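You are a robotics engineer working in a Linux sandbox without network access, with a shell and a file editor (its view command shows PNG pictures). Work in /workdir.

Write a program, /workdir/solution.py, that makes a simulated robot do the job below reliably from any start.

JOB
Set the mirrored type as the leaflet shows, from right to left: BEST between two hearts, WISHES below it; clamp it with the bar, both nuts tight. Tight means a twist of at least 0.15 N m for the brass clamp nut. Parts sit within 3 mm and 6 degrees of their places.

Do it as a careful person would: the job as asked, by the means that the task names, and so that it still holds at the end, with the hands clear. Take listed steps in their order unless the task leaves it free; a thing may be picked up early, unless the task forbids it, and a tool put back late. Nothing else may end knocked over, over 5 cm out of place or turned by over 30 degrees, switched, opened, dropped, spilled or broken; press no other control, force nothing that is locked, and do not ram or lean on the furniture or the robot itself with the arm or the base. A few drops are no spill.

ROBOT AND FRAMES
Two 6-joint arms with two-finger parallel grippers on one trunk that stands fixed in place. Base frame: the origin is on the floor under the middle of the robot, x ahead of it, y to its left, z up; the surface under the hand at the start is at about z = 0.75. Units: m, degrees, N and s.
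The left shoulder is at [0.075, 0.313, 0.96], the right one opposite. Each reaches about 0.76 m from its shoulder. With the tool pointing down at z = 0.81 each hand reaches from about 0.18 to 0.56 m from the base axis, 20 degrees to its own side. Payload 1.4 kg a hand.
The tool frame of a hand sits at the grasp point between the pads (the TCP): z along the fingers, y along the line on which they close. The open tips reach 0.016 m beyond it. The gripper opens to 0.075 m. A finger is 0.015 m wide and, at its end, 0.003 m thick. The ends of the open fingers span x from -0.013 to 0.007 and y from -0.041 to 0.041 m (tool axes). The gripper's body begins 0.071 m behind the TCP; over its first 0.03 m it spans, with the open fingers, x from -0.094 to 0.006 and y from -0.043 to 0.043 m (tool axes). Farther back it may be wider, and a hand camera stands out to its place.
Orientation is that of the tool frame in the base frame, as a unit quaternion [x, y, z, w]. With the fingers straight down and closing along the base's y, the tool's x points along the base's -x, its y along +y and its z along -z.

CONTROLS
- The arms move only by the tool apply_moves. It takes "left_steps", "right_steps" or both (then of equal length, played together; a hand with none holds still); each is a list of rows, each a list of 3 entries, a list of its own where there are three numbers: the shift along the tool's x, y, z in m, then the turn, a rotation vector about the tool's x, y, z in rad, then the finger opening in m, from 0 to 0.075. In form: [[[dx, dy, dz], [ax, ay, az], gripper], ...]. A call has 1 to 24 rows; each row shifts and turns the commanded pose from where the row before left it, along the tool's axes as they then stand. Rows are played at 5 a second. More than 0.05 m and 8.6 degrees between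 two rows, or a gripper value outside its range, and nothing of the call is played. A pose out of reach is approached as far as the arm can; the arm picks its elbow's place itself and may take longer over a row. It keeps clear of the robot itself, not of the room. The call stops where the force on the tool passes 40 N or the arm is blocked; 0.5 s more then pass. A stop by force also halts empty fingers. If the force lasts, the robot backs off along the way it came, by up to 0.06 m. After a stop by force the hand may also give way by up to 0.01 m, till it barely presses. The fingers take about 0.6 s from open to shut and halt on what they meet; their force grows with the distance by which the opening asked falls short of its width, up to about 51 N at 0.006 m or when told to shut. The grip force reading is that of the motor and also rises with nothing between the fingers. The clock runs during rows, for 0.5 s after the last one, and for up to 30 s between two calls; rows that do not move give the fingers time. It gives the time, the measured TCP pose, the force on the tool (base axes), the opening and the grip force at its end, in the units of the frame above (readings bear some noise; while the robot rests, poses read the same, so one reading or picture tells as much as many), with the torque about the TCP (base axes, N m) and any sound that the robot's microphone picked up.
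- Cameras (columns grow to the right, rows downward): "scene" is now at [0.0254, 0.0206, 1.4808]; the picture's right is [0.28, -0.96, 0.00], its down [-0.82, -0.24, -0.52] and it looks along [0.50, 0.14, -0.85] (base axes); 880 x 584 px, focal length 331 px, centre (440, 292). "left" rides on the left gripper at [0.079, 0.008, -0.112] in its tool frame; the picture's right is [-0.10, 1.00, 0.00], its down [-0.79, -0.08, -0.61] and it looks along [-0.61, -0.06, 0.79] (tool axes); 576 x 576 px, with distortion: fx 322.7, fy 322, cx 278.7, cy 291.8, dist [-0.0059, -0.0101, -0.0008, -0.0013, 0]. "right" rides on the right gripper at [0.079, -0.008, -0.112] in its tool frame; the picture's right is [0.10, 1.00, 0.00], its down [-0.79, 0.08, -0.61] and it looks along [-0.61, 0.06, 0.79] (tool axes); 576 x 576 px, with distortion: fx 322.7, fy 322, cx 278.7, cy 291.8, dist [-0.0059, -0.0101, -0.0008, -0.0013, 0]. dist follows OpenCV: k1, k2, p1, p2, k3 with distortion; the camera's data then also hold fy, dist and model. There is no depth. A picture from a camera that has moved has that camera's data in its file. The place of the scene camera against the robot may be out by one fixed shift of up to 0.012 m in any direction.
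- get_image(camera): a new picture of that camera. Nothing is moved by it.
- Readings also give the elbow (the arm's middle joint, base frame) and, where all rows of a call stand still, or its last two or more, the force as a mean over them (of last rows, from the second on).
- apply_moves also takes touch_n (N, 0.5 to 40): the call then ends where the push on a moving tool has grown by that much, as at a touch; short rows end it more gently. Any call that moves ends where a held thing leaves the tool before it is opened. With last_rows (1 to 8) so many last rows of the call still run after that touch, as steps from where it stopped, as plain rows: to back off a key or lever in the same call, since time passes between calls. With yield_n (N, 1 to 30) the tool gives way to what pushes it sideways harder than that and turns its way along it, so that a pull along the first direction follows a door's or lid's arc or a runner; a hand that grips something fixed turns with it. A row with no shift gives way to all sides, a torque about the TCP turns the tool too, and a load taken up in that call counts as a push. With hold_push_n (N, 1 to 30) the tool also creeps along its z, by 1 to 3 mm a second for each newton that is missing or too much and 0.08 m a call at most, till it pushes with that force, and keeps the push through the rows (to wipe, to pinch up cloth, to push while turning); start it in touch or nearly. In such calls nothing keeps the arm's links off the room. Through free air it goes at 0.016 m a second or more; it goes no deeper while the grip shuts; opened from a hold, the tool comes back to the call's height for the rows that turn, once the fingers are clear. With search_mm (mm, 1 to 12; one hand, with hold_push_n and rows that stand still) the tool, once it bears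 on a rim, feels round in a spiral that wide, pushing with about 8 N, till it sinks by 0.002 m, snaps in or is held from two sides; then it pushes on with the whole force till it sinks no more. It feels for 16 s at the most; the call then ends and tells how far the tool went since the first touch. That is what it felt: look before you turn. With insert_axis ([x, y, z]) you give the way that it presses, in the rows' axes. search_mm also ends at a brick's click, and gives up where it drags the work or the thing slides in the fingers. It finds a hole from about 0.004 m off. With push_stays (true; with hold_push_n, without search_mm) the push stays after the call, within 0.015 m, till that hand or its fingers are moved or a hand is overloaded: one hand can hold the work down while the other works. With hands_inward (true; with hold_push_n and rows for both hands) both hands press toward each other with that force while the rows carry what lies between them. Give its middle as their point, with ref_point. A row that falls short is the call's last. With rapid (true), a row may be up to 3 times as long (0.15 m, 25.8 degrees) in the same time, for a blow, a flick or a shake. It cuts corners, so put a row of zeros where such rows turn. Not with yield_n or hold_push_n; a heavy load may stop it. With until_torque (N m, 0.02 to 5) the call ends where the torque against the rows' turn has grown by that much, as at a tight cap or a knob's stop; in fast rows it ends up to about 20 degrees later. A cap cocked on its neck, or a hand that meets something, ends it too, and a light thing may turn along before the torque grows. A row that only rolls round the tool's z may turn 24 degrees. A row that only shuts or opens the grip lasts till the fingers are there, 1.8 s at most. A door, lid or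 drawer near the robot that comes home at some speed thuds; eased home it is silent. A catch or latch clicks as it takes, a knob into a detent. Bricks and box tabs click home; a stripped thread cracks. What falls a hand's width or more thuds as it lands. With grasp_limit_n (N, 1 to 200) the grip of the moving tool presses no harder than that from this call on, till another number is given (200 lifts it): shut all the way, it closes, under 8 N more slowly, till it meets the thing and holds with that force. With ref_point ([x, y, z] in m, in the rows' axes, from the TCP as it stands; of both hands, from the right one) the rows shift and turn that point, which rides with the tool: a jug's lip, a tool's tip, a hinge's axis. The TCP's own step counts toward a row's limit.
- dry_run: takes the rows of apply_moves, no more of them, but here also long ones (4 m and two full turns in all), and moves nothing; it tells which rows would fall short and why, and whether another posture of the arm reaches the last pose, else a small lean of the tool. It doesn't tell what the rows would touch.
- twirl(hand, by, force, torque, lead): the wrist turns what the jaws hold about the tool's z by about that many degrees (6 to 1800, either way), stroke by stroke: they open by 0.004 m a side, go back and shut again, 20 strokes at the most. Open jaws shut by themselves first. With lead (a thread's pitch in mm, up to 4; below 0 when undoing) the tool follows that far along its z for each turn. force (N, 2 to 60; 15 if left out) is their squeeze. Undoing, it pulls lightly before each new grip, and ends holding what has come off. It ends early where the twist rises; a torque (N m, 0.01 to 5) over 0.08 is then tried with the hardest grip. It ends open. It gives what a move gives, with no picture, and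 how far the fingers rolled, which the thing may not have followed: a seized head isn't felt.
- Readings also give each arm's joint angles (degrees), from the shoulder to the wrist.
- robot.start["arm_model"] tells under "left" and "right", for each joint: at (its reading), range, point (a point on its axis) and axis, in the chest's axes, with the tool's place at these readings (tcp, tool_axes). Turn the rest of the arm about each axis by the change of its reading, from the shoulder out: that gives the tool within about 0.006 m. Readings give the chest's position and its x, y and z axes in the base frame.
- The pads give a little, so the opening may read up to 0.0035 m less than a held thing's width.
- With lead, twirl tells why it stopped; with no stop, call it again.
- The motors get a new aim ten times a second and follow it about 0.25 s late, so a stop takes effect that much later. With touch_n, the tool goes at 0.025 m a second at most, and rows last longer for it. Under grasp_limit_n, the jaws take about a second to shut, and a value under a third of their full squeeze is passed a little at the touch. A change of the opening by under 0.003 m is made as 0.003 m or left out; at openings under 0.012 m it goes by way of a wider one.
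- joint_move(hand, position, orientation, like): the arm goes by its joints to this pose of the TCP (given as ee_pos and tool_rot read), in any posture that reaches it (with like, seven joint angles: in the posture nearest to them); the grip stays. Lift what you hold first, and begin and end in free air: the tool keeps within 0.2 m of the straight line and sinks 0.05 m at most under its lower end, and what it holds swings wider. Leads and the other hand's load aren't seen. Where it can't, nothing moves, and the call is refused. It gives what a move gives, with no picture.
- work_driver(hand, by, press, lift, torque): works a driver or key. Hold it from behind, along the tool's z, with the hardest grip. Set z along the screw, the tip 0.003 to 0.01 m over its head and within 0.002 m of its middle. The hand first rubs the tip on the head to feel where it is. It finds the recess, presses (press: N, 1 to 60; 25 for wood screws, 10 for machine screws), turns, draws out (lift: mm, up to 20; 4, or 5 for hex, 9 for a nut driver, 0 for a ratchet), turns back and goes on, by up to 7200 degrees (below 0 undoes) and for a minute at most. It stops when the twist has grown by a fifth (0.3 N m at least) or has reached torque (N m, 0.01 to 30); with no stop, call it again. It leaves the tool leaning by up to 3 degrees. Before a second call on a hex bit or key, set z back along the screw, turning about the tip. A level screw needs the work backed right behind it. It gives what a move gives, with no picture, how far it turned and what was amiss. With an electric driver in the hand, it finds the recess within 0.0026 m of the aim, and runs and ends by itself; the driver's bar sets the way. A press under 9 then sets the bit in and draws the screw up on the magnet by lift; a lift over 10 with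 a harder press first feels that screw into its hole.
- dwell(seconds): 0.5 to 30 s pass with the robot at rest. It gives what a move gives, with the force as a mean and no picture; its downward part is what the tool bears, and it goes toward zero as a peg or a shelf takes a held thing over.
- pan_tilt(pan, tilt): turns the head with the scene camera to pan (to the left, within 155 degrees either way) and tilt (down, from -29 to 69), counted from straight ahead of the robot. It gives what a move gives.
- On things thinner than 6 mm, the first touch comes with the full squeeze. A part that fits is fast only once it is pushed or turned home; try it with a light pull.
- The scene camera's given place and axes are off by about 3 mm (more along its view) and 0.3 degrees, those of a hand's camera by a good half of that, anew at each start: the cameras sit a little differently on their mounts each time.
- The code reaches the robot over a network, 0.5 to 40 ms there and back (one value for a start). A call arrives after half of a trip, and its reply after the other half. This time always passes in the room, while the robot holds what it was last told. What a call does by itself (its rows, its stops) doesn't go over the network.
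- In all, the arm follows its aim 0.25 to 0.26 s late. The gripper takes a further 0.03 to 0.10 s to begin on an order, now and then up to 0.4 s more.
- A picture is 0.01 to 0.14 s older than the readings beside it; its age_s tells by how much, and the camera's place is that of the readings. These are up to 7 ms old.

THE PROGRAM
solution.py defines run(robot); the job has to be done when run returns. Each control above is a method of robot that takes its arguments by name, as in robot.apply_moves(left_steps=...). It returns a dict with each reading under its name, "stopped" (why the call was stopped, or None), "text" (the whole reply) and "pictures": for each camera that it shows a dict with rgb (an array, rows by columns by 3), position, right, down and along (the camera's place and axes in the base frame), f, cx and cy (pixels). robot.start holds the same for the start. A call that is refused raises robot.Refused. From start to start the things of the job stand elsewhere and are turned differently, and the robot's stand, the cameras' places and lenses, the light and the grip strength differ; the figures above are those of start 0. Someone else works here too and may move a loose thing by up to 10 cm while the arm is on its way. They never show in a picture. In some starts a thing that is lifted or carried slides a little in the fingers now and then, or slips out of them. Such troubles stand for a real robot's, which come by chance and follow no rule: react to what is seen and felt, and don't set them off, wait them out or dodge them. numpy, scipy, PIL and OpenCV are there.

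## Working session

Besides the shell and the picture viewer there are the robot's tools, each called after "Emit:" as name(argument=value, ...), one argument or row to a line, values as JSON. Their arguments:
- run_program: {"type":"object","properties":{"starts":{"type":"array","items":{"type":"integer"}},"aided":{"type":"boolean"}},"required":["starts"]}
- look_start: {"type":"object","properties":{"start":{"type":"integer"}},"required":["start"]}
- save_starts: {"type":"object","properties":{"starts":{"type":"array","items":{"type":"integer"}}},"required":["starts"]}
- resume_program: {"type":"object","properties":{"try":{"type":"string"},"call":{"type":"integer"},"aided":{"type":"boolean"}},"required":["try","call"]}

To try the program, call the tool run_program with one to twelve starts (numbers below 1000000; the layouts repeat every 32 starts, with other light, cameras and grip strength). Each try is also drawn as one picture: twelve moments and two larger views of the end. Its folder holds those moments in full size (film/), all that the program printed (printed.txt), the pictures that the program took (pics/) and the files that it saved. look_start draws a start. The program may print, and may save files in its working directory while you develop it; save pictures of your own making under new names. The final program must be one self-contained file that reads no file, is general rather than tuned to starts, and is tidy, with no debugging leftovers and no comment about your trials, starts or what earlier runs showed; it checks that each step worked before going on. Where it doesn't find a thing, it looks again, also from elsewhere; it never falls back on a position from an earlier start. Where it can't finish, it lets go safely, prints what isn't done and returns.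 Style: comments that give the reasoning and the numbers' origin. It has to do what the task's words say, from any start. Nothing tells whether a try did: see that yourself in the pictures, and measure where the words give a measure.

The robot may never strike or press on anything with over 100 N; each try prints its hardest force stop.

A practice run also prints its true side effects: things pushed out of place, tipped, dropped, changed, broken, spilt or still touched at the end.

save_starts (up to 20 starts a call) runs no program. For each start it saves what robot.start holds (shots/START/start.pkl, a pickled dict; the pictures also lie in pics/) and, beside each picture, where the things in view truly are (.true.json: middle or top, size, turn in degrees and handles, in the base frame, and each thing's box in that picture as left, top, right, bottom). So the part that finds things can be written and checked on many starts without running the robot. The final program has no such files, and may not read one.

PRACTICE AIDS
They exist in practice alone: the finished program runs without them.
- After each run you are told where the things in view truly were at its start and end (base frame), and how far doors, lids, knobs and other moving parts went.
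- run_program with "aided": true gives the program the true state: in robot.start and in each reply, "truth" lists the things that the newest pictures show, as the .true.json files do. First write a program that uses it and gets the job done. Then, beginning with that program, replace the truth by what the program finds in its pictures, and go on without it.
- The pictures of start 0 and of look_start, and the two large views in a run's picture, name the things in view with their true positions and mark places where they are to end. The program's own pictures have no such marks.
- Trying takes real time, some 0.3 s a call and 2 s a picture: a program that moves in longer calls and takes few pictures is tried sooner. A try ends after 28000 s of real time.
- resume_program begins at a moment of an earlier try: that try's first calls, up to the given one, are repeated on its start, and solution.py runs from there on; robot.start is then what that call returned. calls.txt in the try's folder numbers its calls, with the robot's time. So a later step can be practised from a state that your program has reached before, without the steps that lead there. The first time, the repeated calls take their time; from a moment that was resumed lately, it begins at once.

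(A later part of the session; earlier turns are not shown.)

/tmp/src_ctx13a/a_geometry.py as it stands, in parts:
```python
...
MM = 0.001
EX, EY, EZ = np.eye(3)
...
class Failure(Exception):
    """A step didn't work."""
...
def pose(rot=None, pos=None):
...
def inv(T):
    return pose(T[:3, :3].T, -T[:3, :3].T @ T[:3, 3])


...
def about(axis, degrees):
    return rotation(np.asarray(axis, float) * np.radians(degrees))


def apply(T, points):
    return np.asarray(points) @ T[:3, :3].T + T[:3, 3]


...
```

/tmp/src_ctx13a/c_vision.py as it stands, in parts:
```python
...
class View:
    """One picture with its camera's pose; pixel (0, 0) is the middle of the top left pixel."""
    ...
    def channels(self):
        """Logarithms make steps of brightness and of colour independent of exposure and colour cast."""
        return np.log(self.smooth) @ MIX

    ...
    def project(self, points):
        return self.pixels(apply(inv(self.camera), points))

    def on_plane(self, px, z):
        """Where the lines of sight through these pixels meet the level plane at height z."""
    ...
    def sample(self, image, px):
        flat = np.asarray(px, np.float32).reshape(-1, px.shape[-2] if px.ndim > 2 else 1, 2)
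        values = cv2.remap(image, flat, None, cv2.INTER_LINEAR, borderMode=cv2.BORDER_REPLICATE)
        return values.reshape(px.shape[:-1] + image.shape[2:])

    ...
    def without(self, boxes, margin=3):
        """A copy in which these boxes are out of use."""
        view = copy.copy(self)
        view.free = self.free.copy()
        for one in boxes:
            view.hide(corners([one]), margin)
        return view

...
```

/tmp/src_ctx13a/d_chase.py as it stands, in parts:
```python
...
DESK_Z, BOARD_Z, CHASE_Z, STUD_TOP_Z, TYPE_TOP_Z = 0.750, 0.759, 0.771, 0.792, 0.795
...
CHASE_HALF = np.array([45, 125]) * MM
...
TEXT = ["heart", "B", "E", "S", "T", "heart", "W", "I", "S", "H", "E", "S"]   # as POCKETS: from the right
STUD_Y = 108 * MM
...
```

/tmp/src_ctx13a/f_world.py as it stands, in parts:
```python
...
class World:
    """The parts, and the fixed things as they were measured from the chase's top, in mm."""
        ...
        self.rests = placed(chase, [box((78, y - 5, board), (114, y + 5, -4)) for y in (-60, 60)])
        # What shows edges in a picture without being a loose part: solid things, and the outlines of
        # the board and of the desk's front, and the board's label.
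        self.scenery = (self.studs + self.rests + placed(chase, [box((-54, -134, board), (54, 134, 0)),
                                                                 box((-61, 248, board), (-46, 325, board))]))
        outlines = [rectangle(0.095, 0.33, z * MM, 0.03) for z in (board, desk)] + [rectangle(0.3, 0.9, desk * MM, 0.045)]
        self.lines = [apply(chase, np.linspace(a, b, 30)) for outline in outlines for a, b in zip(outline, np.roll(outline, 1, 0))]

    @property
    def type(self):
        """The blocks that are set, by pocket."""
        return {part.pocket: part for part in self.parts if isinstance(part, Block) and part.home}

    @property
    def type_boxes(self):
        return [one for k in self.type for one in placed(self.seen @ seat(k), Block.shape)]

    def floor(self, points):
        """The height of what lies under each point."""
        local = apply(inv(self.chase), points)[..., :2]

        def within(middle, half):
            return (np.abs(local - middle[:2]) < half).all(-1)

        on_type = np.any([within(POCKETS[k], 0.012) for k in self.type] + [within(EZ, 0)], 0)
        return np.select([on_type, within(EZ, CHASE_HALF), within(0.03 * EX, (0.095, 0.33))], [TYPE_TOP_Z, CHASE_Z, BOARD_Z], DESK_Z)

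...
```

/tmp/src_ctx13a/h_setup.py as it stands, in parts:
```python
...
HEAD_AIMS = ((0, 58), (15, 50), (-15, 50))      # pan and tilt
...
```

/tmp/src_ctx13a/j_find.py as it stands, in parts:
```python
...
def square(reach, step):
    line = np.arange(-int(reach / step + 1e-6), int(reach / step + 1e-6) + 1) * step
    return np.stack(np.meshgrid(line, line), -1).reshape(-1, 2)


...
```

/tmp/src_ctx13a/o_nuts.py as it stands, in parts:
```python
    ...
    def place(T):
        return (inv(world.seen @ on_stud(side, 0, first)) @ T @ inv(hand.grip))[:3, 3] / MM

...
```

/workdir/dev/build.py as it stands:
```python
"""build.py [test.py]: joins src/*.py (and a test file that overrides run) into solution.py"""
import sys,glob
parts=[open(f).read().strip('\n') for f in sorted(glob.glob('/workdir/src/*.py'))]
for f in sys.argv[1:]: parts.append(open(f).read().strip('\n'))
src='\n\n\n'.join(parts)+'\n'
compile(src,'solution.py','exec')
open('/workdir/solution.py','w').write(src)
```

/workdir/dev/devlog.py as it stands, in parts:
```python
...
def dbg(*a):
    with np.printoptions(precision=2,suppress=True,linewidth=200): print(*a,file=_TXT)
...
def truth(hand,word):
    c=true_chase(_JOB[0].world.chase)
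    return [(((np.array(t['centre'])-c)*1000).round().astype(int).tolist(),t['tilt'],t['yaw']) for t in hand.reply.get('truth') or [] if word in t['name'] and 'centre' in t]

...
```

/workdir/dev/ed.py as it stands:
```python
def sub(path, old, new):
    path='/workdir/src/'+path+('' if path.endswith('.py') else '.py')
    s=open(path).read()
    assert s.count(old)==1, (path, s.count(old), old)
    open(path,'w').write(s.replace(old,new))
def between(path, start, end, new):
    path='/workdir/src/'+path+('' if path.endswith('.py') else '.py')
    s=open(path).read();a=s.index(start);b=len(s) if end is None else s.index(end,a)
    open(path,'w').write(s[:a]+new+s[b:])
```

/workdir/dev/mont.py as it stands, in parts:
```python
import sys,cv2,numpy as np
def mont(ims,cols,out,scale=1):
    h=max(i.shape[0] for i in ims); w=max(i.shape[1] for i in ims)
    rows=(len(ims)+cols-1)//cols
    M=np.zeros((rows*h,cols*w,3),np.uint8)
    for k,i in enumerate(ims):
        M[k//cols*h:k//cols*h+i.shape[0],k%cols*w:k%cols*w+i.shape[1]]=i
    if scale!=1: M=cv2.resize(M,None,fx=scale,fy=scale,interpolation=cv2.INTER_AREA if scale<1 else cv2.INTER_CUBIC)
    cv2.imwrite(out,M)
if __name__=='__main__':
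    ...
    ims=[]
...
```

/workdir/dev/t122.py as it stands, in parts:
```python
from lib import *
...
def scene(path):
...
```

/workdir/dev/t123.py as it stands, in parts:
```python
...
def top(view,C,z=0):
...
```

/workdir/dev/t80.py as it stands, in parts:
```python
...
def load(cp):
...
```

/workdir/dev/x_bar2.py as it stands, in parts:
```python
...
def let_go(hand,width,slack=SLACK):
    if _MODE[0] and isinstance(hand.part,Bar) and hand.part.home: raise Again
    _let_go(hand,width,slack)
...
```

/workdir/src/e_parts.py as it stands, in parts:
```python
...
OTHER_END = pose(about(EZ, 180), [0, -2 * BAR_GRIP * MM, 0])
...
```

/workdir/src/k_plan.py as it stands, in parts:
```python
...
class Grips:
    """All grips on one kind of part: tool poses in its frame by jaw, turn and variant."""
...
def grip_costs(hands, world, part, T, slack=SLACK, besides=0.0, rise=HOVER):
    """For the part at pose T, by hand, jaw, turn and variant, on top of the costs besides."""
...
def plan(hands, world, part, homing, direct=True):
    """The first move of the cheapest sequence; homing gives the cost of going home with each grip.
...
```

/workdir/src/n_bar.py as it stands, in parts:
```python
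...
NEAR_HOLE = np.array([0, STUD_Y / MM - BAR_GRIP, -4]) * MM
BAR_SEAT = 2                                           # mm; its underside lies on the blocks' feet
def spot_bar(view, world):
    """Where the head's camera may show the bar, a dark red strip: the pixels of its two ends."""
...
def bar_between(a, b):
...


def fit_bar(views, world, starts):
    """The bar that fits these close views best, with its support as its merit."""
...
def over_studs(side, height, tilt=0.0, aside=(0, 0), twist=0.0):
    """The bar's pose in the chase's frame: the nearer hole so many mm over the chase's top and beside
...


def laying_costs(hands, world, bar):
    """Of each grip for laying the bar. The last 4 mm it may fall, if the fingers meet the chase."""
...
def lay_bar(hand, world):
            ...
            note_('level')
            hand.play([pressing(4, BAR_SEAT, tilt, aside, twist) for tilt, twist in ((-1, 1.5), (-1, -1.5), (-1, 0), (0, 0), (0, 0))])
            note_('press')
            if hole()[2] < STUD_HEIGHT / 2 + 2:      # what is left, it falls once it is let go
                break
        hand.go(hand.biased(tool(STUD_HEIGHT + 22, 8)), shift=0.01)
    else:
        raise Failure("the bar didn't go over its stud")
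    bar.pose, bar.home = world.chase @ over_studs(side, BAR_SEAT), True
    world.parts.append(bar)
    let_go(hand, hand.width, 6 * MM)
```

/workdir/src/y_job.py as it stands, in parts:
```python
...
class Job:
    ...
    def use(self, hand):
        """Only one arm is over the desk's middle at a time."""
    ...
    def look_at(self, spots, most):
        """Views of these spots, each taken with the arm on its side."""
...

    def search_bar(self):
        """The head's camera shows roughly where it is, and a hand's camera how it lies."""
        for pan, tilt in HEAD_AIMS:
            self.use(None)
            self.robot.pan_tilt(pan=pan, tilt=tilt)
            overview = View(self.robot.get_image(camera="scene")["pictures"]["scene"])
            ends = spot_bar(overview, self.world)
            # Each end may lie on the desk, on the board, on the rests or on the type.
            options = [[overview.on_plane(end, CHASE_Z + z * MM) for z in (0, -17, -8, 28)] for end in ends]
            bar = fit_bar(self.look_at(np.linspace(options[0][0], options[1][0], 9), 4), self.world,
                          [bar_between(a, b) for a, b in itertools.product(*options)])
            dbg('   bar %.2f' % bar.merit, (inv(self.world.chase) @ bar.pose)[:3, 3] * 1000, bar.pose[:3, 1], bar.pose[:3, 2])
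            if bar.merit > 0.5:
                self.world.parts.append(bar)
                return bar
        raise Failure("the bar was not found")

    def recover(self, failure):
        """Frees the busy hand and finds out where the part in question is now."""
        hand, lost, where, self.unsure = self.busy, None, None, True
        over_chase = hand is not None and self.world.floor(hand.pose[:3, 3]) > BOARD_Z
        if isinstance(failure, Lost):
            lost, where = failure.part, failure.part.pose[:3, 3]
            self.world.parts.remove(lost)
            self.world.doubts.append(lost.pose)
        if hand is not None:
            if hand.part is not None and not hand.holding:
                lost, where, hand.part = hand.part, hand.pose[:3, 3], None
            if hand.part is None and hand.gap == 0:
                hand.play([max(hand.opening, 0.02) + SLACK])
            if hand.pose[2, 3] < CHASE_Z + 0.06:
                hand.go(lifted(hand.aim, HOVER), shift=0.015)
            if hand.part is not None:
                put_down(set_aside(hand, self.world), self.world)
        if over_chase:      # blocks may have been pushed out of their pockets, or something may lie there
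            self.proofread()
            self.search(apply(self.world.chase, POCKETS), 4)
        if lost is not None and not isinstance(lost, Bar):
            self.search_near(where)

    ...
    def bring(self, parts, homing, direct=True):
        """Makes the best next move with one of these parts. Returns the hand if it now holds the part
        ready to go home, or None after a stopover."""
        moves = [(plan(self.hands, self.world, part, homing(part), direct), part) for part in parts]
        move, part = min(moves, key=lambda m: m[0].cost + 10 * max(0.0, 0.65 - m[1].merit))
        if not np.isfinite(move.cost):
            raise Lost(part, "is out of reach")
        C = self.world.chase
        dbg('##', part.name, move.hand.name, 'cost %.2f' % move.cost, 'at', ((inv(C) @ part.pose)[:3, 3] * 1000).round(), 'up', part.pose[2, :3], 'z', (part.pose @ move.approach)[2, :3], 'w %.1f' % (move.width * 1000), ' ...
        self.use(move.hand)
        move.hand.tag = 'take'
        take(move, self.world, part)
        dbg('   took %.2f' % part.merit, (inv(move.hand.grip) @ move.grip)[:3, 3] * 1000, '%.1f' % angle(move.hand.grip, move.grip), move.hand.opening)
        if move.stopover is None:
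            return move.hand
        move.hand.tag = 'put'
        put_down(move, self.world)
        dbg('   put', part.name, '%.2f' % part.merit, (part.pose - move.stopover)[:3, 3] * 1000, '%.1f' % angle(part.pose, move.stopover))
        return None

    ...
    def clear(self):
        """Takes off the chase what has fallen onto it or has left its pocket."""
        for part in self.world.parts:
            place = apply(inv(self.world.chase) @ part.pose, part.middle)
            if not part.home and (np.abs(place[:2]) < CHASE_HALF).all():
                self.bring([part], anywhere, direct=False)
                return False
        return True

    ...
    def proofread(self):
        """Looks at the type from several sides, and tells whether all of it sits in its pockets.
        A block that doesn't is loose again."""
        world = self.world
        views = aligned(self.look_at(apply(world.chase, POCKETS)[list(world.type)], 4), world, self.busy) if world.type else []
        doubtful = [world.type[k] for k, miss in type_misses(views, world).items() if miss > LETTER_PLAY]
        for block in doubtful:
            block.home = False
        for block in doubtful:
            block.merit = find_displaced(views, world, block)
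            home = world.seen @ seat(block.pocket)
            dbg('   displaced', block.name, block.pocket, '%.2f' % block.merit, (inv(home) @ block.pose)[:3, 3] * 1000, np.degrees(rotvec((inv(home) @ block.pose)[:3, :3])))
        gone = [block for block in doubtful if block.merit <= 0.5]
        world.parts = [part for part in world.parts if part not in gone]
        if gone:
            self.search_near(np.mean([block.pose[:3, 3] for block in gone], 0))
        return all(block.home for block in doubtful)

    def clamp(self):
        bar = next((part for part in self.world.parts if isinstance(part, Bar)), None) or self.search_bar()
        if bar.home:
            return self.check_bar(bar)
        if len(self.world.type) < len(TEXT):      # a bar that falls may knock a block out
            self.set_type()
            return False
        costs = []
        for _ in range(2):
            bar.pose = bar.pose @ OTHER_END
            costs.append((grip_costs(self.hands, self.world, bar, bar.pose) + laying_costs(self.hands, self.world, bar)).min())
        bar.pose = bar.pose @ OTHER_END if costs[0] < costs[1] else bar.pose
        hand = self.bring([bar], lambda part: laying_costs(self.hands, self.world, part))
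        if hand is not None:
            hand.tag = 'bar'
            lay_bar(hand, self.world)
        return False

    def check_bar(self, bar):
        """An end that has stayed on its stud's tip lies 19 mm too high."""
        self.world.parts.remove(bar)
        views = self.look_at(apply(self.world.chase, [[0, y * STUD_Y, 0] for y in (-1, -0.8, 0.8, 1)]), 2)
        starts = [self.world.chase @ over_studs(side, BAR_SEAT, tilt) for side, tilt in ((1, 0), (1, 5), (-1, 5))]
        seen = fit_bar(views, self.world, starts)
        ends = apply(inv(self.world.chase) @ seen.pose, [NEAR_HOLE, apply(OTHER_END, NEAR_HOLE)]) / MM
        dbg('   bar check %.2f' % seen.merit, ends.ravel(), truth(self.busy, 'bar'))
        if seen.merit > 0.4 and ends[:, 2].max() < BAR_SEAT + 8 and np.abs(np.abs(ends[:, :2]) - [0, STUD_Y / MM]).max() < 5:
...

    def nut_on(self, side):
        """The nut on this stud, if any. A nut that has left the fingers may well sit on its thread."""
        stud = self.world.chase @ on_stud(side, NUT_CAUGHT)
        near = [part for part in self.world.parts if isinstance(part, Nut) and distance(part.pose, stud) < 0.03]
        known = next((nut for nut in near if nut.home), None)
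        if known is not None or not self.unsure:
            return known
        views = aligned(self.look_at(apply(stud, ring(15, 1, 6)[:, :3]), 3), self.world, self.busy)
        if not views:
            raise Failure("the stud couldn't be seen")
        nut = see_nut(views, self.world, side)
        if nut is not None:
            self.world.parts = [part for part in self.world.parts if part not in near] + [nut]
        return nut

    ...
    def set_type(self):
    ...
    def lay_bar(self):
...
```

View /tmp/a.png

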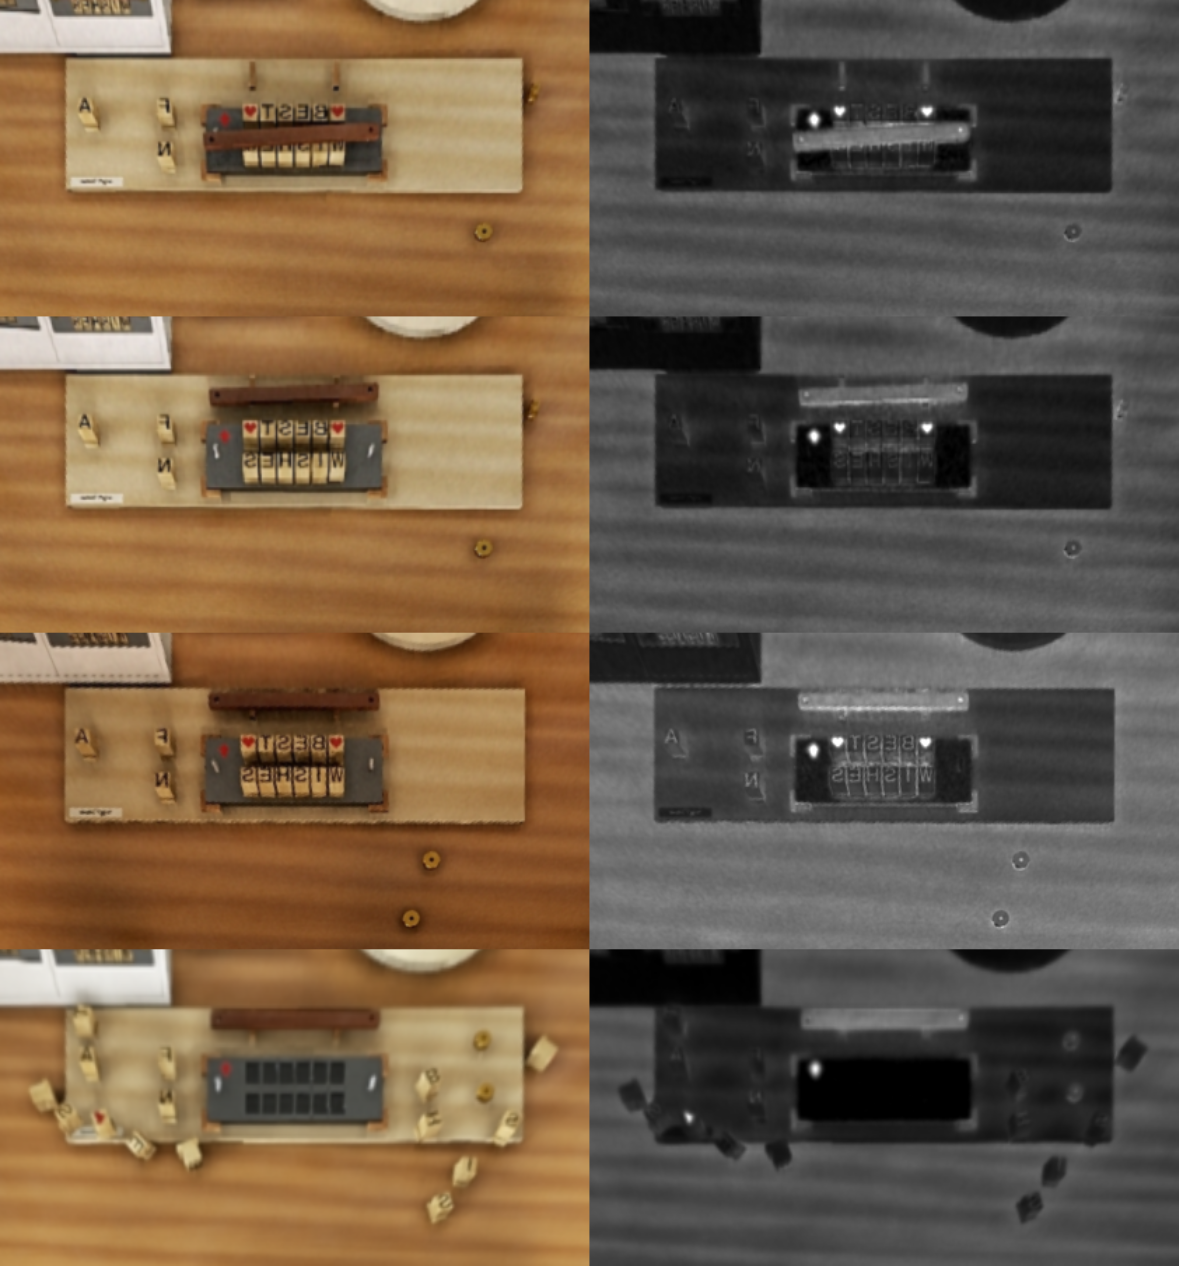

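```bash
cd /workdir && cat > dev/t124.py <<'E'
from t122 import *
import lib
def spot(view, world,w):
    line = np.arange(-450, 451, 3) * MM
    grid = np.stack(np.broadcast_arrays(line[:, None], line[None, :], 0.0), -1)
    ch=view.channels; reddish, best = ch[..., 2]-w*ch[...,0], []
    for yaw in range(0, 180, 2):
        T = pose(about(EZ, yaw), [-0.04, 0, 0])
        places = apply(T, grid)
        strips = cv2.blur(view.sample(reddish, view.project(apply(world.chase, places))), (79, 5))
        contrast = strips - np.maximum(np.roll(strips, 7, 0), np.roll(strips, -7, 0))
        contrast *= (np.abs(places[..., :2] - T[:2, 3]) < (0.21, 0.4)).all(-1)
        for _ in range(2):
            k=np.unravel_index(contrast.argmax(),contrast.shape)
            best.append((contrast[k],yaw,places[k]*1000));contrast[max(0,k[0]-10):k[0]+10]=0
    best.sort(key=lambda b:-b[0])
    other=next(b for b in best if abs(b[2][0]-best[0][2][0])>30 or abs(b[2][1]-best[0][2][1])>120)
    return '%.2f yaw %3d %s | %.2f %3d %s'%(best[0][0],best[0][1],best[0][2][:2].round(),other[0],other[1],other[2][:2].round())
for f in sorted(glob.glob('/workdir/runs/03*/pics/*scene.png')):
    if '/000_' in f: continue
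    run=f.split('/')[-3]
    if not os.path.exists(f'/workdir/runs/{run}/C.pkl'): continue
    C=pickle.load(open(f'/workdir/runs/{run}/C.pkl','rb'))['C'];W=World(C);v=scene(f);t=time.time()
    print(run,os.path.basename(f)[:4],spot(v,W,0).ljust(56),spot(v,W,.2),'%.1f'%(time.time()-t),flush=True)
E
cd dev && python3 t124.py
```

```text
036_start65 005_ 0.12 yaw   0 [98.  0.] | 0.11  28 [ 140. -173.]          0.18 yaw  90 [ 98. 336.] | 0.17  28 [ 142. -175.] 2.5
036_start65 053_ 0.12 yaw   0 [98.  0.] | 0.11  26 [ 139. -169.]          0.18 yaw  90 [ 98. 336.] | 0.17  28 [ 142. -175.] 2.9
036_start66 004_ 0.15 yaw   0 [98.  0.] | 0.12  26 [ 137. -171.]          0.19 yaw   0 [95.  0.] | 0.17  28 [ 137. -174.] 3.4
036_start66 049_ 0.16 yaw   0 [98.  0.] | 0.11  26 [ 137. -171.]          0.20 yaw   0 [98.  0.] | 0.17  88 [  23. -335.] 3.3
036_start67 004_ 0.14 yaw   0 [95.  0.] | 0.11  26 [ 134. -172.]          0.19 yaw   0 [92.  0.] | 0.17  28 [ 135. -175.] 3.2
036_start67 050_ 0.14 yaw   0 [95.  0.] | 0.11  26 [ 134. -172.]          0.20 yaw   0 [92.  0.] | 0.17  28 [ 135. -175.] 3.0
036_start68 004_ 0.14 yaw   0 [95.  0.] | 0.11  26 [ 131. -167.]          0.20 yaw   0 [95.  0.] | 0.17  26 [ 131. -167.] 2.5
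036_start68 052_ 0.14 yaw   0 [95.  0.] | 0.11  26 [ 131. -167.]          0.21 yaw   0 [95.  0.] | 0.17  28 [ 132. -170.] 3.0
036_start73 004_ 0.11 yaw   2 [101.  -1.] | 0.11  26 [ 136. -161.]        0.17 yaw  28 [ 136. -165.] | 0.17   4 [104.   1.] 3.3
036_start73 055_ 0.11 yaw   2 [101.  -1.] | 0.11  26 [ 136. -161.]        0.17 yaw   4 [104.   1.] | 0.17  28 [ 136. -165.] 3.0
036_start74 004_ 0.18 yaw   0 [101.   0.] | 0.11  26 [ 139. -169.]        0.25 yaw   0 [101.   0.] | 0.16  88 [167. 170.] 3.1
036_start74 051_ 0.18 yaw   0 [101.   0.] | 0.11  26 [ 139. -169.]        0.24 yaw   0 [101.   3.] | 0.16  90 [167. 168.] 2.9
036_start74 747_ 0.18 yaw   0 [101.   3.] | 0.12  26 [ 137. -157.]        0.28 yaw   0 [98.  3.] | 0.17  28 [ 137. -161.] 2.4
036_start74 780_ 0.18 yaw   0 [101.   3.] | 0.12  26 [ 136. -155.]        0.28 yaw   0 [98.  3.] | 0.17  26 [ 136. -155.] 2.8
036_start74 812_ 0.18 yaw   0 [101.   0.] | 0.11  26 [ 137. -157.]        0.28 yaw   0 [98.  3.] | 0.17  28 [ 142. -175.] 3.2
036_start74 830_ 0.16 yaw   0 [98.  3.] | 0.12  26 [ 139. -169.]          0.23 yaw   0 [98.  3.] | 0.18  28 [ 140. -173.] 3.3
036_start82 004_ 0.11 yaw  26 [ 134. -165.] | 0.11   2 [104.  -1.]        0.18 yaw   2 [104.  -1.] | 0.16  26 [ 135. -168.] 2.5
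036_start82 051_ 0.11 yaw  26 [ 134. -165.] | 0.11   2 [104.  -1.]        0.18 yaw   2 [104.  -1.] | 0.16  26 [ 135. -168.] 2.5
036_start83 004_ 0.13 yaw   0 [95.  0.] | 0.10  26 [ 134. -165.]          0.17 yaw   2 [98.  2.] | 0.16  88 [170. 167.] 2.4
036_start83 050_ 0.12 yaw   0 [95.  0.] | 0.10  26 [ 135. -168.]          0.17 yaw   2 [98. -1.] | 0.16  90 [167. 168.] 2.9
036_start83 1041 0.27 yaw 178 [17. -2.] | 0.10 178 [-88. 185.]            0.34 yaw 178 [17. -2.] | 0.17   0 [-43. -15.] 2.8
036_start83 1088 0.27 yaw 178 [17. -2.] | 0.10  10 [  26. -150.]          0.34 yaw 178 [17. -2.] | 0.17   0 [-43. -12.] 2.9
036_start83 1135 0.27 yaw 178 [17. -2.] | 0.10 178 [-87. 188.]            0.34 yaw 178 [17. -2.] | 0.17   0 [-43. -12.] 2.8
036_start83 1182 0.26 yaw 178 [17. -2.] | 0.10 178 [-87. 194.]            0.34 yaw 178 [17. -2.] | 0.17   0 [-43. -15.] 2.7
036_start83 806_ 0.27 yaw 178 [17. -2.] | 0.10 178 [-87. 194.]            0.34 yaw 178 [17. -2.] | 0.18   0 [-43. -12.] 2.9
036_start83 853_ 0.27 yaw   0 [14. -3.] | 0.10 178 [-87. 188.]            0.34 yaw 178 [17. -2.] | 0.17   0 [-43. -12.] 2.8
036_start83 900_ 0.27 yaw 178 [17. -2.] | 0.10  10 [  26. -150.]          0.34 yaw 178 [17. -2.] | 0.17   0 [-43. -12.] 2.9
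036_start83 947_ 0.27 yaw 178 [17. -2.] | 0.10 178 [-87. 191.]            0.34 yaw 178 [17. -2.] | 0.17   0 [-43. -12.] 3.3
036_start83 994_ 0.27 yaw 178 [17. -5.] | 0.10 178 [-87. 197.]            0.34 yaw 178 [17. -2.] | 0.18   0 [-43. -12.] 2.8
036_start86 004_ 0.12 yaw  26 [ 130. -157.] | 0.11 178 [-90. 188.]        0.16 yaw  28 [ 132. -163.] | 0.16 178 [-89. 218.] 2.7
036_start86 050_ 0.11 yaw 178 [-91. 167.] | 0.11  26 [ 130. -157.]        0.17 yaw 178 [-86. 218.] | 0.16  28 [ 132. -163.] 2.8
036_start86 679_ 0.14 yaw 178 [89. -5.] | 0.12 178 [-91. 179.]            0.22 yaw 178 [89. -5.] | 0.17 178 [-87. 194.] 2.7
036_start88 004_ 0.11 yaw   0 [98.  0.] | 0.11  26 [ 138. -167.]          0.17 yaw  28 [ 139. -170.] | 0.16  90 [167. 168.] 2.8
036_start88 053_ 0.11 yaw  28 [ 137. -167.] | 0.11   0 [98.  0.]          0.17 yaw  28 [ 139. -170.] | 0.16  90 [167. 168.] 2.9
037_start83 877_ 0.15 yaw   2 [92.  2.] | 0.11  28 [ 135. -169.]          0.22 yaw   2 [92.  2.] | 0.17   0 [-43. -15.] 3.0
038_start83 1064 0.25 yaw   4 [8. 3.] | 0.10 178 [-87. 200.]              0.22 yaw   4 [8. 3.] | 0.18   0 [-43. -15.] 3.0
038_start83 791_ 0.15 yaw 178 [92. -5.] | 0.10  30 [ 135. -176.]          0.23 yaw 178 [92. -2.] | 0.17   0 [-43. -18.] 3.8
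038_start83 880_ 0.20 yaw   2 [86.  1.] | 0.11  30 [ 135. -176.]          0.27 yaw   2 [83.  1.] | 0.17   0 [-43. -27.] 2.9
```

```bash
cd /workdir && cat > dev/t124.py <<'E'
from t122 import *
import lib
def spot(view, world,w):
    line = np.arange(-420, 421, 3) * MM
    grid = np.stack(np.broadcast_arrays(line[:, None], line[None, :], 0.0), -1)
    ch=view.channels; reddish, best = ch[..., 2]-w*ch[...,0], []
    reddish=view.sample(reddish, view.project(apply(world.chase, grid)))
    for yaw in range(0, 180, 2):
        places = grid @ about(EZ, yaw).T
        pieces = cv2.blur(view.sample(reddish, places[...,1::-1]/(3*MM)+140), (13, 5))
        contrast = pieces - np.maximum(np.roll(pieces, 7, 0), np.roll(pieces, -7, 0))
        contrast = cv2.erode(contrast,np.ones((1,61),np.uint8))+0.3*cv2.blur(contrast,(69,1))
        contrast *= (np.abs(places[..., :2] +[.04,0]) < (0.21, 0.35)).all(-1)
        for _ in range(2):
            k=np.unravel_index(contrast.argmax(),contrast.shape)
            best.append((contrast[k],yaw,places[k]*1000));contrast[max(0,k[0]-10):k[0]+10]=0
    best.sort(key=lambda b:-b[0])
    other=next(b for b in best if abs(b[2][0]-best[0][2][0])>30 or abs(b[2][1]-best[0][2][1])>120)
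    return '%.2f yaw %3d %s | %.2f %3d %s'%(best[0][0],best[0][1],best[0][2][:2].round(),other[0],other[1],other[2][:2].round())
seen=set()
for f in sorted(glob.glob('/workdir/runs/03*/pics/*scene.png')):
    if '/000_' in f: continue
    run=f.split('/')[-3]
    if not os.path.exists(f'/workdir/runs/{run}/C.pkl') or (run in seen and run<'037' and 'start86' not in run): continue
    seen.add(run)
    C=pickle.load(open(f'/workdir/runs/{run}/C.pkl','rb'))['C'];W=World(C);v=scene(f);t=time.time()
    print(run,os.path.basename(f)[:4],spot(v,W,0).ljust(56),spot(v,W,.2),'%.1f'%(time.time()-t),flush=True)
E
cd dev && python3 t124.py
```

```text
036_start65 005_ 0.12 yaw 178 [-83. 201.] | 0.12   0 [96.  6.]            0.17 yaw 178 [-83. 213.] | 0.13   0 [96.  9.] 1.1
036_start66 004_ 0.17 yaw   0 [96.  6.] | 0.08 176 [-174.  349.]          0.20 yaw   0 [96. 12.] | 0.13 174 [-86.  97.] 1.1
036_start67 004_ 0.16 yaw   0 [93.  0.] | 0.09 176 [-95.  55.]            0.20 yaw   0 [93.  3.] | 0.15   0 [-87. 234.] 1.0
036_start68 004_ 0.17 yaw   0 [93.  0.] | 0.12 176 [-92. 106.]            0.23 yaw   0 [93.  3.] | 0.17 178 [-89. 126.] 1.2
036_start73 004_ 0.12 yaw   0 [99. 15.] | 0.10 178 [-89. 120.]            0.17 yaw 178 [-86. 198.] | 0.15   2 [98. 21.] 1.2
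036_start74 004_ 0.19 yaw 178 [102.  -4.] | 0.08 178 [-86. 105.]          0.26 yaw   0 [99.  3.] | 0.15   0 [-78. 273.] 1.2
036_start82 004_ 0.11 yaw   0 [102.   0.] | 0.08 176 [-232.  290.]        0.17 yaw   0 [102.   0.] | 0.10 176 [-229.  302.] 1.1
036_start83 004_ 0.14 yaw   0 [99.  0.] | 0.10 178 [-93.  87.]            0.17 yaw   0 [99.  3.] | 0.14 178 [-90.  93.] 1.1
036_start86 004_ 0.14 yaw 178 [-92. 129.] | 0.11   0 [93.  0.]            0.20 yaw 178 [-89. 189.] | 0.14   0 [93. 18.] 1.0
036_start86 050_ 0.14 yaw 178 [-91. 153.] | 0.11   0 [96.  0.]            0.21 yaw 178 [-89. 216.] | 0.13   2 [96. 12.] 1.1
036_start86 679_ 0.16 yaw 178 [90. -9.] | 0.14 178 [-90. 171.]            0.24 yaw 178 [90. -6.] | 0.21 178 [-89. 198.] 1.0
036_start88 004_ 0.14 yaw   0 [96.  0.] | 0.08 178 [-84. 183.]            0.14 yaw   0 [-81. 210.] | 0.14   0 [96.  3.] 1.0
037_start83 877_ 0.13 yaw   2 [93. 12.] | 0.11 178 [-86. 189.]            0.22 yaw   0 [90. 15.] | 0.17 178 [-86. 192.] 1.1
038_start83 1064 0.24 yaw   2 [ 10. -24.] | 0.11 178 [-86. 195.]          0.22 yaw   2 [ 10. -24.] | 0.18 178 [-83. 195.] 1.0
038_start83 791_ 0.17 yaw   0 [93. -6.] | 0.11 178 [-87. 183.]            0.26 yaw 178 [90. -0.] | 0.18 178 [-86. 192.] 1.1
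038_start83 880_ 0.20 yaw   0 [87. 21.] | 0.11 178 [-86. 192.]            0.26 yaw   0 [84. 24.] | 0.17 178 [-86. 198.] 1.1
```

```bash
cd /workdir && cat > dev/t124.py <<'E'
from t122 import *
import lib
def spot(view, world,w):
    line = np.arange(-420, 421, 3) * MM
    grid = np.stack(np.broadcast_arrays(line[:, None], line[None, :], 0.0), -1)
    reddish, best = view.channels[..., 2], []
    reddish=view.sample(reddish, view.project(apply(world.chase, grid)));reddish-=np.median(reddish[80:120])
    for yaw in range(0, 180, 2):
        places = grid @ about(EZ, yaw).T
        strips = cv2.blur(view.sample(reddish, places[...,1::-1]/(3*MM)+140), (79, 5))
        contrast = strips - w*np.maximum(np.roll(strips, 7, 0), np.roll(strips, -7, 0))
        contrast *= (np.abs(places[..., :2] +[.04,0]) < (0.19, 0.35)).all(-1)
        for _ in range(2):
            k=np.unravel_index(contrast.argmax(),contrast.shape)
            best.append((contrast[k],yaw,places[k]*1000));contrast[max(0,k[0]-10):k[0]+10]=0
    best.sort(key=lambda b:-b[0])
    other=next(b for b in best if abs(b[2][0]-best[0][2][0])>30 or abs(b[2][1]-best[0][2][1])>120)
    return '%.2f yaw %3d %s | %.2f %3d %s'%(best[0][0],best[0][1],best[0][2][:2].round(),other[0],other[1],other[2][:2].round())
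seen=set()
for f in sorted(glob.glob('/workdir/runs/03*/pics/*scene.png')):
    if '/000_' in f: continue
    run=f.split('/')[-3]
    if not os.path.exists(f'/workdir/runs/{run}/C.pkl') or (run in seen and run<'037' and 'start86' not in run): continue
    seen.add(run)
    C=pickle.load(open(f'/workdir/runs/{run}/C.pkl','rb'))['C'];W=World(C);v=scene(f);t=time.time()
    print(run,os.path.basename(f)[:4],spot(v,W,0.3).ljust(56),spot(v,W,.6),'%.1f'%(time.time()-t),flush=True)
E
cd dev && python3 t124.py; ls ../shots | wc -l; ls ../shots/0 ../shots/0/pics
```

```text
036_start65 005_ 0.15 yaw   0 [96.  0.] | 0.10  26 [ 139. -169.]          0.14 yaw   0 [96.  0.] | 0.10  26 [ 139. -169.] 1.0
036_start66 004_ 0.15 yaw   0 [96.  0.] | 0.08 176 [-226. -348.]          0.15 yaw   0 [96.  0.] | 0.09  26 [ 137. -170.] 0.9
036_start67 004_ 0.14 yaw   0 [93.  0.] | 0.07  24 [ 132. -164.]          0.14 yaw   0 [93.  0.] | 0.09  26 [ 134. -172.] 1.1
036_start68 004_ 0.16 yaw   0 [93.  0.] | 0.09  24 [ 131. -162.]          0.15 yaw   0 [93.  0.] | 0.10  26 [ 131. -166.] 0.9
036_start73 004_ 0.13 yaw   0 [99. -3.] | 0.08  26 [ 137. -164.]          0.12 yaw   0 [99.  0.] | 0.09  26 [ 137. -164.] 0.9
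036_start74 004_ 0.17 yaw   0 [99.  0.] | 0.08  26 [ 139. -162.]          0.17 yaw   0 [99.  0.] | 0.09  26 [ 141. -172.] 1.2
036_start82 004_ 0.14 yaw   0 [99.  0.] | 0.08  24 [ 134. -160.]          0.13 yaw   0 [102.   0.] | 0.09  24 [ 133. -158.] 1.3
036_start83 004_ 0.14 yaw   0 [96.  0.] | 0.08  24 [ 134. -160.]          0.14 yaw   0 [96.  0.] | 0.09  26 [ 135. -168.] 1.2
036_start86 004_ 0.17 yaw   0 [93.  0.] | 0.12  26 [ 131. -160.]          0.14 yaw   0 [93.  0.] | 0.12  26 [ 131. -160.] 1.1
036_start86 050_ 0.17 yaw   0 [93.  0.] | 0.12  26 [ 133. -162.]          0.14 yaw   0 [93.  0.] | 0.11  26 [ 131. -160.] 1.1
036_start86 679_ 0.18 yaw 178 [90. -3.] | 0.12 178 [-89. 192.]            0.16 yaw 178 [90. -3.] | 0.12 178 [-90. 186.] 1.1
036_start88 004_ 0.13 yaw   0 [96.  0.] | 0.06  26 [ 138. -166.]          0.12 yaw   0 [96.  0.] | 0.08  26 [ 138. -166.] 1.1
037_start83 877_ 0.13 yaw   0 [90.  3.] | 0.07  26 [ 134. -165.]          0.14 yaw   0 [90.  3.] | 0.09  26 [ 134. -165.] 1.1
038_start83 1064 0.18 yaw   4 [6. 0.] | 0.07 178 [-86. 195.]              0.21 yaw   4 [6. 0.] | 0.08 178 [-86. 195.] 1.1
038_start83 791_ 0.15 yaw 178 [90. -3.] | 0.07 178 [-86. 189.]            0.15 yaw 178 [93. -3.] | 0.08 178 [-86. 189.] 1.0
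038_start83 880_ 0.15 yaw   2 [84. -0.] | 0.07  28 [ 132. -164.]          0.17 yaw   2 [84.  3.] | 0.09  28 [ 132. -164.] 1.1
32
../shots/0:
pics
start.pkl

../shots/0/pics:
000_left.json
000_left.png
000_left.true.json
000_right.json
000_right.png
000_right.true.json
000_scene.json
000_scene.png
000_scene.true.json
```

```bash
cd /workdir && python3 - <<'E'
import sys;sys.path.insert(0,'dev')
from ed import *
between('n_bar.py','def spot_bar(view, world):','def bar_between','''def spot_bar(view, world):
    """Where the head's camera may show the bar: the pixels of its two ends. It is the reddest strip of its
    size. The desk's grain comes near that, but stands out less against both sides."""
    step, half = 3 * MM, 140
    grid = square(half * step, step).reshape(2 * half + 1, -1, 2)
    reddish = view.sample(view.channels[..., 2], view.project(apply(world.chase, grid @ [EX, EY])))
    best = (-np.inf, None)
    for yaw in range(0, 180, 2):
        places = grid @ about(EZ, yaw)[:2, :2].T
        strips = cv2.blur(view.sample(reddish, places / step + half), (5, 79))
        scores = strips - 0.3 * np.maximum(np.roll(strips, 7, 1), np.roll(strips, -7, 1))
        scores[(np.abs(places + [0.04, 0]) > (0.19, 0.35)).any(-1)] = -np.inf      # off the free desk
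        middle = places.reshape(-1, 2)[scores.argmax()]
        best = max(best, (scores.max(), pose(about(EZ, yaw), [*middle, 0])), key=lambda b: b[0])
    return view.project(apply(world.chase @ best[1], [[0, 0.12, 0], [0, -0.12, 0]]))


''')
E
grep -n "def between" -A8 dev/ed.py; grep -n "def bar_between" src/n_bar.py
cat > dev/t125.py <<'E'
from t122 import *
CHS={**{k:(.455,.04) for k in range(32)},**{k:(.505,.04) for k in (3,4,16)},**{k:(.505,-.01) for k in (8,11,14,15,19,21,31)},9:(.505,-.11),22:(.505,-.11),10:(.505,.09),24:(.455,.09),18:(.555,-.06)}
seen=set()
for f in sorted(glob.glob('/workdir/shots/*/pics/000_scene.png'))+sorted(glob.glob('/workdir/runs/*/pics/*_scene.png')):
    run=f.split('/')[-3];s=int(run.split('start')[-1])
    if s in seen and not (run>'037' and 'start' in run and '/000_' not in f): continue
    if 'runs' in f and '/000_' in f and run>'037': continue
    seen.add(s)
    C=pose(pos=[*CHS[s%32],CHASE_Z]);W=World(C);v=scene(f);t=time.time()
    e=v.on_plane(spot_bar(v,W),CHASE_Z)-C[:3,3]
    print(run,(e[:,:2]*1000).round().astype(int).ravel(),'%.1f'%(time.time()-t),'' if np.abs(e[:,0]-.096).max()<.02 and np.abs(np.abs(e[:,1])-.12).max()<.02 else '<<<<',flush=True)
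E
cd dev && python3 t125.py
```

```text
6:def between(path, start, end, new):
7-    path='/workdir/src/'+path+('' if path.endswith('.py') else '.py')
8-    s=open(path).read();a=s.index(start);b=len(s) if end is None else s.index(end,a)
9-    open(path,'w').write(s[:a]+new+s[b:])
27:def bar_between(a, b):
0 [  84  120   84 -120] 0.4 
1 [  93  126   93 -114] 0.5 
10 [  93  123   93 -117] 0.4 
11 [ 102  114  102 -126] 0.4 
12 [  99  120   99 -120] 0.4 
13 [  96  120   96 -120] 0.4 
14 [  96  111   96 -129] 0.4 
15 [102 147 102 -93] 0.5 <<<<
16 [ 105  123  105 -117] 0.5 
17 [  96  132   96 -108] 0.4 
18 [  99  114   99 -126] 0.5 
19 [  99  111   99 -129] 0.4 
2 [  99  126   99 -114] 0.4 
20 [  99  126   99 -114] 0.5 
21 [  99  117   99 -123] 0.5 
22 [  90  117   90 -123] 0.5 
23 [  99  123   99 -117] 0.5 
24 [  90  117   90 -123] 0.4 
25 [  84  129   84 -111] 0.4 
26 [  99  138   99 -102] 0.4 
27 [ 102  114  102 -126] 0.4 
28 [  90  123   90 -117] 0.4 
29 [  93  120   93 -120] 0.4 
3 [  99   81   99 -159] 0.4 <<<<
30 [ 102  135  102 -105] 0.5 
31 [  93  123   93 -117] 0.4 
4 [  99  102   99 -138] 0.4 
5 [ 102  105  102 -135] 0.4 
6 [ 102  138  102 -102] 0.5 
7 [  87  126   87 -114] 0.5 
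8 [  93  117   93 -123] 0.5 
9 [ 84 183  92 -57] 0.5 <<<<
036_start65 [-251  114 -193 -119] 0.4 <<<<
036_start66 [  90  120   90 -120] 0.5 
036_start67 [  86  -60  184 -280] 0.5 <<<<
036_start68 [  81  123   81 -117] 0.5 
036_start73 [102 150 102 -90] 0.5 <<<<
036_start74 [  96  114   96 -126] 0.5 
036_start82 [  99  114   99 -126] 0.5 
036_start83 [  93  120   93 -120] 0.5 
036_start86 [  93  126   93 -114] 0.5 
036_start88 [  99  123   99 -117] 0.4 
037_start83 [  87  123   87 -117] 0.4 
038_start83 [  -9  123    8 -117] 0.4 <<<<
038_start83 [  83 -123   91  117] 0.4 
038_start83 [  77  123   85 -117] 0.4 
```

```bash
cd /workdir/dev && cat > t126.py <<'E'
from t123 import *
CHS={**{k:(.455,.04) for k in range(32)},**{k:(.505,.04) for k in (3,4,16)},**{k:(.505,-.01) for k in (8,11,14,15,19,21,31)},9:(.505,-.11),22:(.505,-.11),10:(.505,.09),24:(.455,.09),18:(.555,-.06)}
ims=[]
for f,s in (('runs/036_start65',65),('runs/036_start67',67),('shots/9',9),('shots/3',3)):
    v=scene(f'/workdir/{f}/pics/000_scene.png');r,c=top(v,pose(pos=[*CHS[s%32],CHASE_Z]))
    ims.append(np.hstack([np.clip(c[::-1,::-1,::-1]-12,0,255).astype(np.uint8),cv2.cvtColor(np.clip(r[::-1,::-1]*250,0,255).astype(np.uint8),cv2.COLOR_GRAY2BGR)]))
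cv2.imwrite('/tmp/a.png',cv2.resize(np.vstack(ims),None,fx=1.2,fy=1.2))
E
python3 t126.py
```

```text
(no output)
```

View /tmp/a.png

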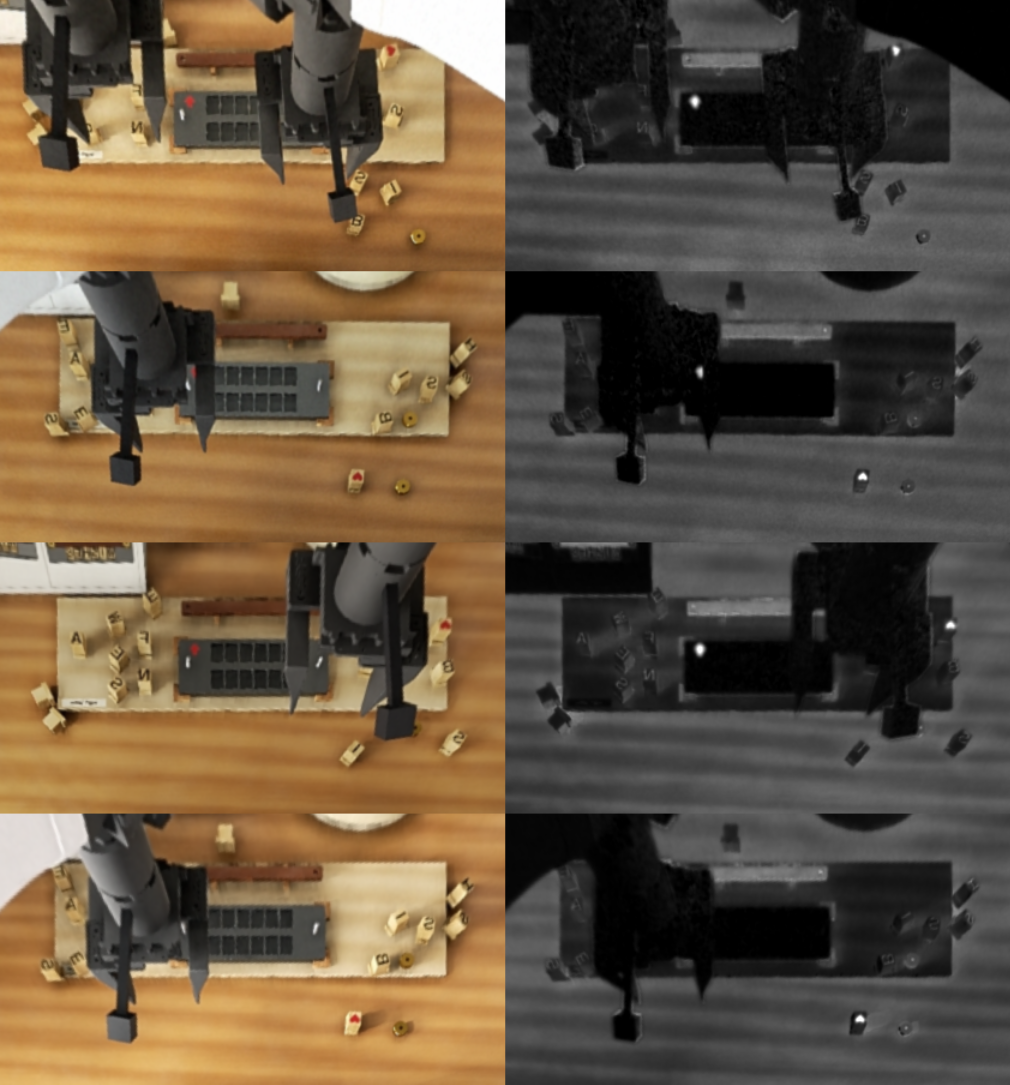

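```bash
cd /workdir && python3 - <<'E'
import sys;sys.path.insert(0,'dev')
from ed import *
between('y_job.py','    def search_bar(self):','    def recover','''    def search_bar(self):
        """The head's camera shows roughly where it is, and a hand's camera how it lies."""
        bars = []
        for pan, tilt in HEAD_AIMS:
            self.use(None)
            self.robot.pan_tilt(pan=pan, tilt=tilt)
            overview = View(self.robot.get_image(camera="scene")["pictures"]["scene"])
            ends = spot_bar(overview, self.world)
            # Each end may lie on the desk, on the board, on the rests or on the type.
            options = [[overview.on_plane(end, CHASE_Z + z * MM) for z in (0, -17, -8, 28)] for end in ends]
            bars.append(fit_bar(self.look_at(np.linspace(options[0][0], options[1][0], 9), 4), self.world,
                                [bar_between(a, b) for a, b in itertools.product(*options)]))
            dbg('   bar %.2f' % bars[-1].merit, (inv(self.world.chase) @ bars[-1].pose)[:3, 3] * 1000, bars[-1].pose[:3, 1], bars[-1].pose[:3, 2], truth(self.busy, 'bar'))
            if bars[-1].merit > 0.6:      # the board's edge alone can give up to 0.58
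                break
        if not self.enter_bar(max(bars, key=lambda bar: bar.merit)):
            raise Failure("the bar was not found")

    def enter_bar(self, bar):
        """Takes a bar that has been fitted into the world, if the views bear it out. It is home with both holes
        on the studs; an end that has stayed on a stud's tip lies 19 mm too high."""
        holes = apply(inv(self.world.chase) @ bar.pose, [NEAR_HOLE, apply(OTHER_END, NEAR_HOLE)]) / MM
        dbg('   bar check %.2f' % bar.merit, holes.ravel(), truth(self.busy, 'bar'))
        bar.home = holes[:, 2].max() < BAR_SEAT + 8 and np.abs(np.abs(holes[:, :2]) - [0, STUD_Y / MM]).max() < 5
        if bar.merit > (0.4 if bar.home else 0.5):      # between the rows, half of it is hidden
            bar.pose = self.world.chase @ over_studs(1, BAR_SEAT) if bar.home else bar.pose
            self.world.parts.append(bar)
        return self.world.bar is bar

''')
sub('y_job.py','''        if over_chase:      # blocks may have been pushed out of their pockets, or something may lie there
            self.proofread()
''','''        bar = self.world.bar
        if bar is not None and not bar.home and self.world.on_chase(bar):
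            self.world.parts.remove(bar)
        if self.world.bar is None:      # first, as it may hide some of the type
            self.search_bar()
            over_chase |= self.world.on_chase(self.world.bar)
        if over_chase:      # blocks may have been pushed out of their pockets, or something may lie there
            self.proofread()
''')
sub('y_job.py','''            place = apply(inv(self.world.chase) @ part.pose, part.middle)
            if not part.home and (np.abs(place[:2]) < CHASE_HALF).all():
''','''            if not part.home and self.world.on_chase(part):
''')
sub('y_job.py','''        doubtful = [world.type[k]''','''        if world.bar is not None and not world.bar.home and world.on_chase(world.bar):
            views = [view.without(world.bar.boxes, 8) for view in views]
        doubtful = [world.type[k]''')
between('y_job.py','    def clamp(self):','    def nut_on','''    def clamp(self):
        bar = self.world.bar
        if bar is None:
            self.search_bar()
        elif len(self.world.type) < len(TEXT) or (self.world.on_chase(bar) and not bar.home):
            bar.home = False      # it comes off, so that the type can be looked over and made good
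            self.set_type()
        elif bar.home:
            return True
        else:
            costs = []
            for _ in range(2):
                bar.pose = bar.pose @ OTHER_END
                costs.append((grip_costs(self.hands, self.world, bar, bar.pose) + laying_costs(self.hands, self.world, bar)).min())
            bar.pose = bar.pose @ OTHER_END if costs[0] < costs[1] else bar.pose
            hand = self.bring([bar], lambda part: laying_costs(self.hands, self.world, part))
            if hand is not None:
                hand.tag = 'bar'
                lay_bar(hand, self.world)
                self.world.parts.remove(bar)
                views = self.look_at(apply(self.world.chase, [[0, y * STUD_Y, 0] for y in (-1, -0.8, 0.8, 1)]), 2)
                starts = [self.world.chase @ over_studs(side, BAR_SEAT, tilt) for side, tilt in ((1, 0), (1, 5), (-1, 5))]
                self.enter_bar(fit_bar(views, self.world, starts))
        return False

''')
sub('n_bar.py','bar.pose, bar.home = world.chase @ over_studs(side, BAR_SEAT), True','bar.pose = world.chase @ over_studs(side, BAR_SEAT)')
sub('f_world.py','''    def floor(self, points):''','''    @property
    def bar(self):
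        return next((part for part in self.parts if isinstance(part, Bar)), None)

    def on_chase(self, part):
        return (np.abs(apply(inv(self.chase) @ part.pose, part.middle)[:2]) < CHASE_HALF).all()

    def floor(self, points):''')
E
grep -n "search_bar\|check_bar" src/*.py dev/x_*.py
```

```text
src/y_job.py:90:    def search_bar(self):
src/y_job.py:140:            self.search_bar()
src/y_job.py:258:            self.search_bar()
src/y_job.py:323:        self.search_bar()
dev/x_bar.py:3:    job.search_bar()
dev/x_nut2.py:7:        job.search_bar();job.search_desk()
dev/x_nutedge.py:5:        job.search_bar()
dev/x_nutedge2.py:5:        job.search_bar()
```

```bash
cd /workdir && python3 - <<'E'
import sys;sys.path.insert(0,'dev')
from ed import *
sub('y_job.py','''            costs = []
            for _ in range(2):
                bar.pose = bar.pose @ OTHER_END
                costs.append((grip_costs(self.hands, self.world, bar, bar.pose) + laying_costs(self.hands, self.world, bar)).min())
            bar.pose = bar.pose @ OTHER_END if costs[0] < costs[1] else bar.pose
''','')
sub('y_job.py','''        moves = [(plan(self.hands''','''        if self.world.bar in parts:      # it can be taken by either end
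            bar = self.world.bar
            costs = homing(bar)
            bar.pose = min(bar.pose, bar.pose @ OTHER_END, key=lambda T: (
                (grip_costs(self.hands, self.world, bar, T) + np.minimum(costs, 9)).min()))
        moves = [(plan(self.hands''')
E
sed -i "s/isinstance(hand.part,Bar) and hand.part.home/isinstance(hand.part,Bar) and hand.tag=='bar'/" dev/x_bar2.py
sed -n 1,60p src/y_job.py >/dev/null; echo "dddsdddd nonuts" > dev/bar_plan.txt; python3 dev/build.py dev/devlog.py dev/x_main.py dev/x_bar2.py
```

```text
(no output)
```

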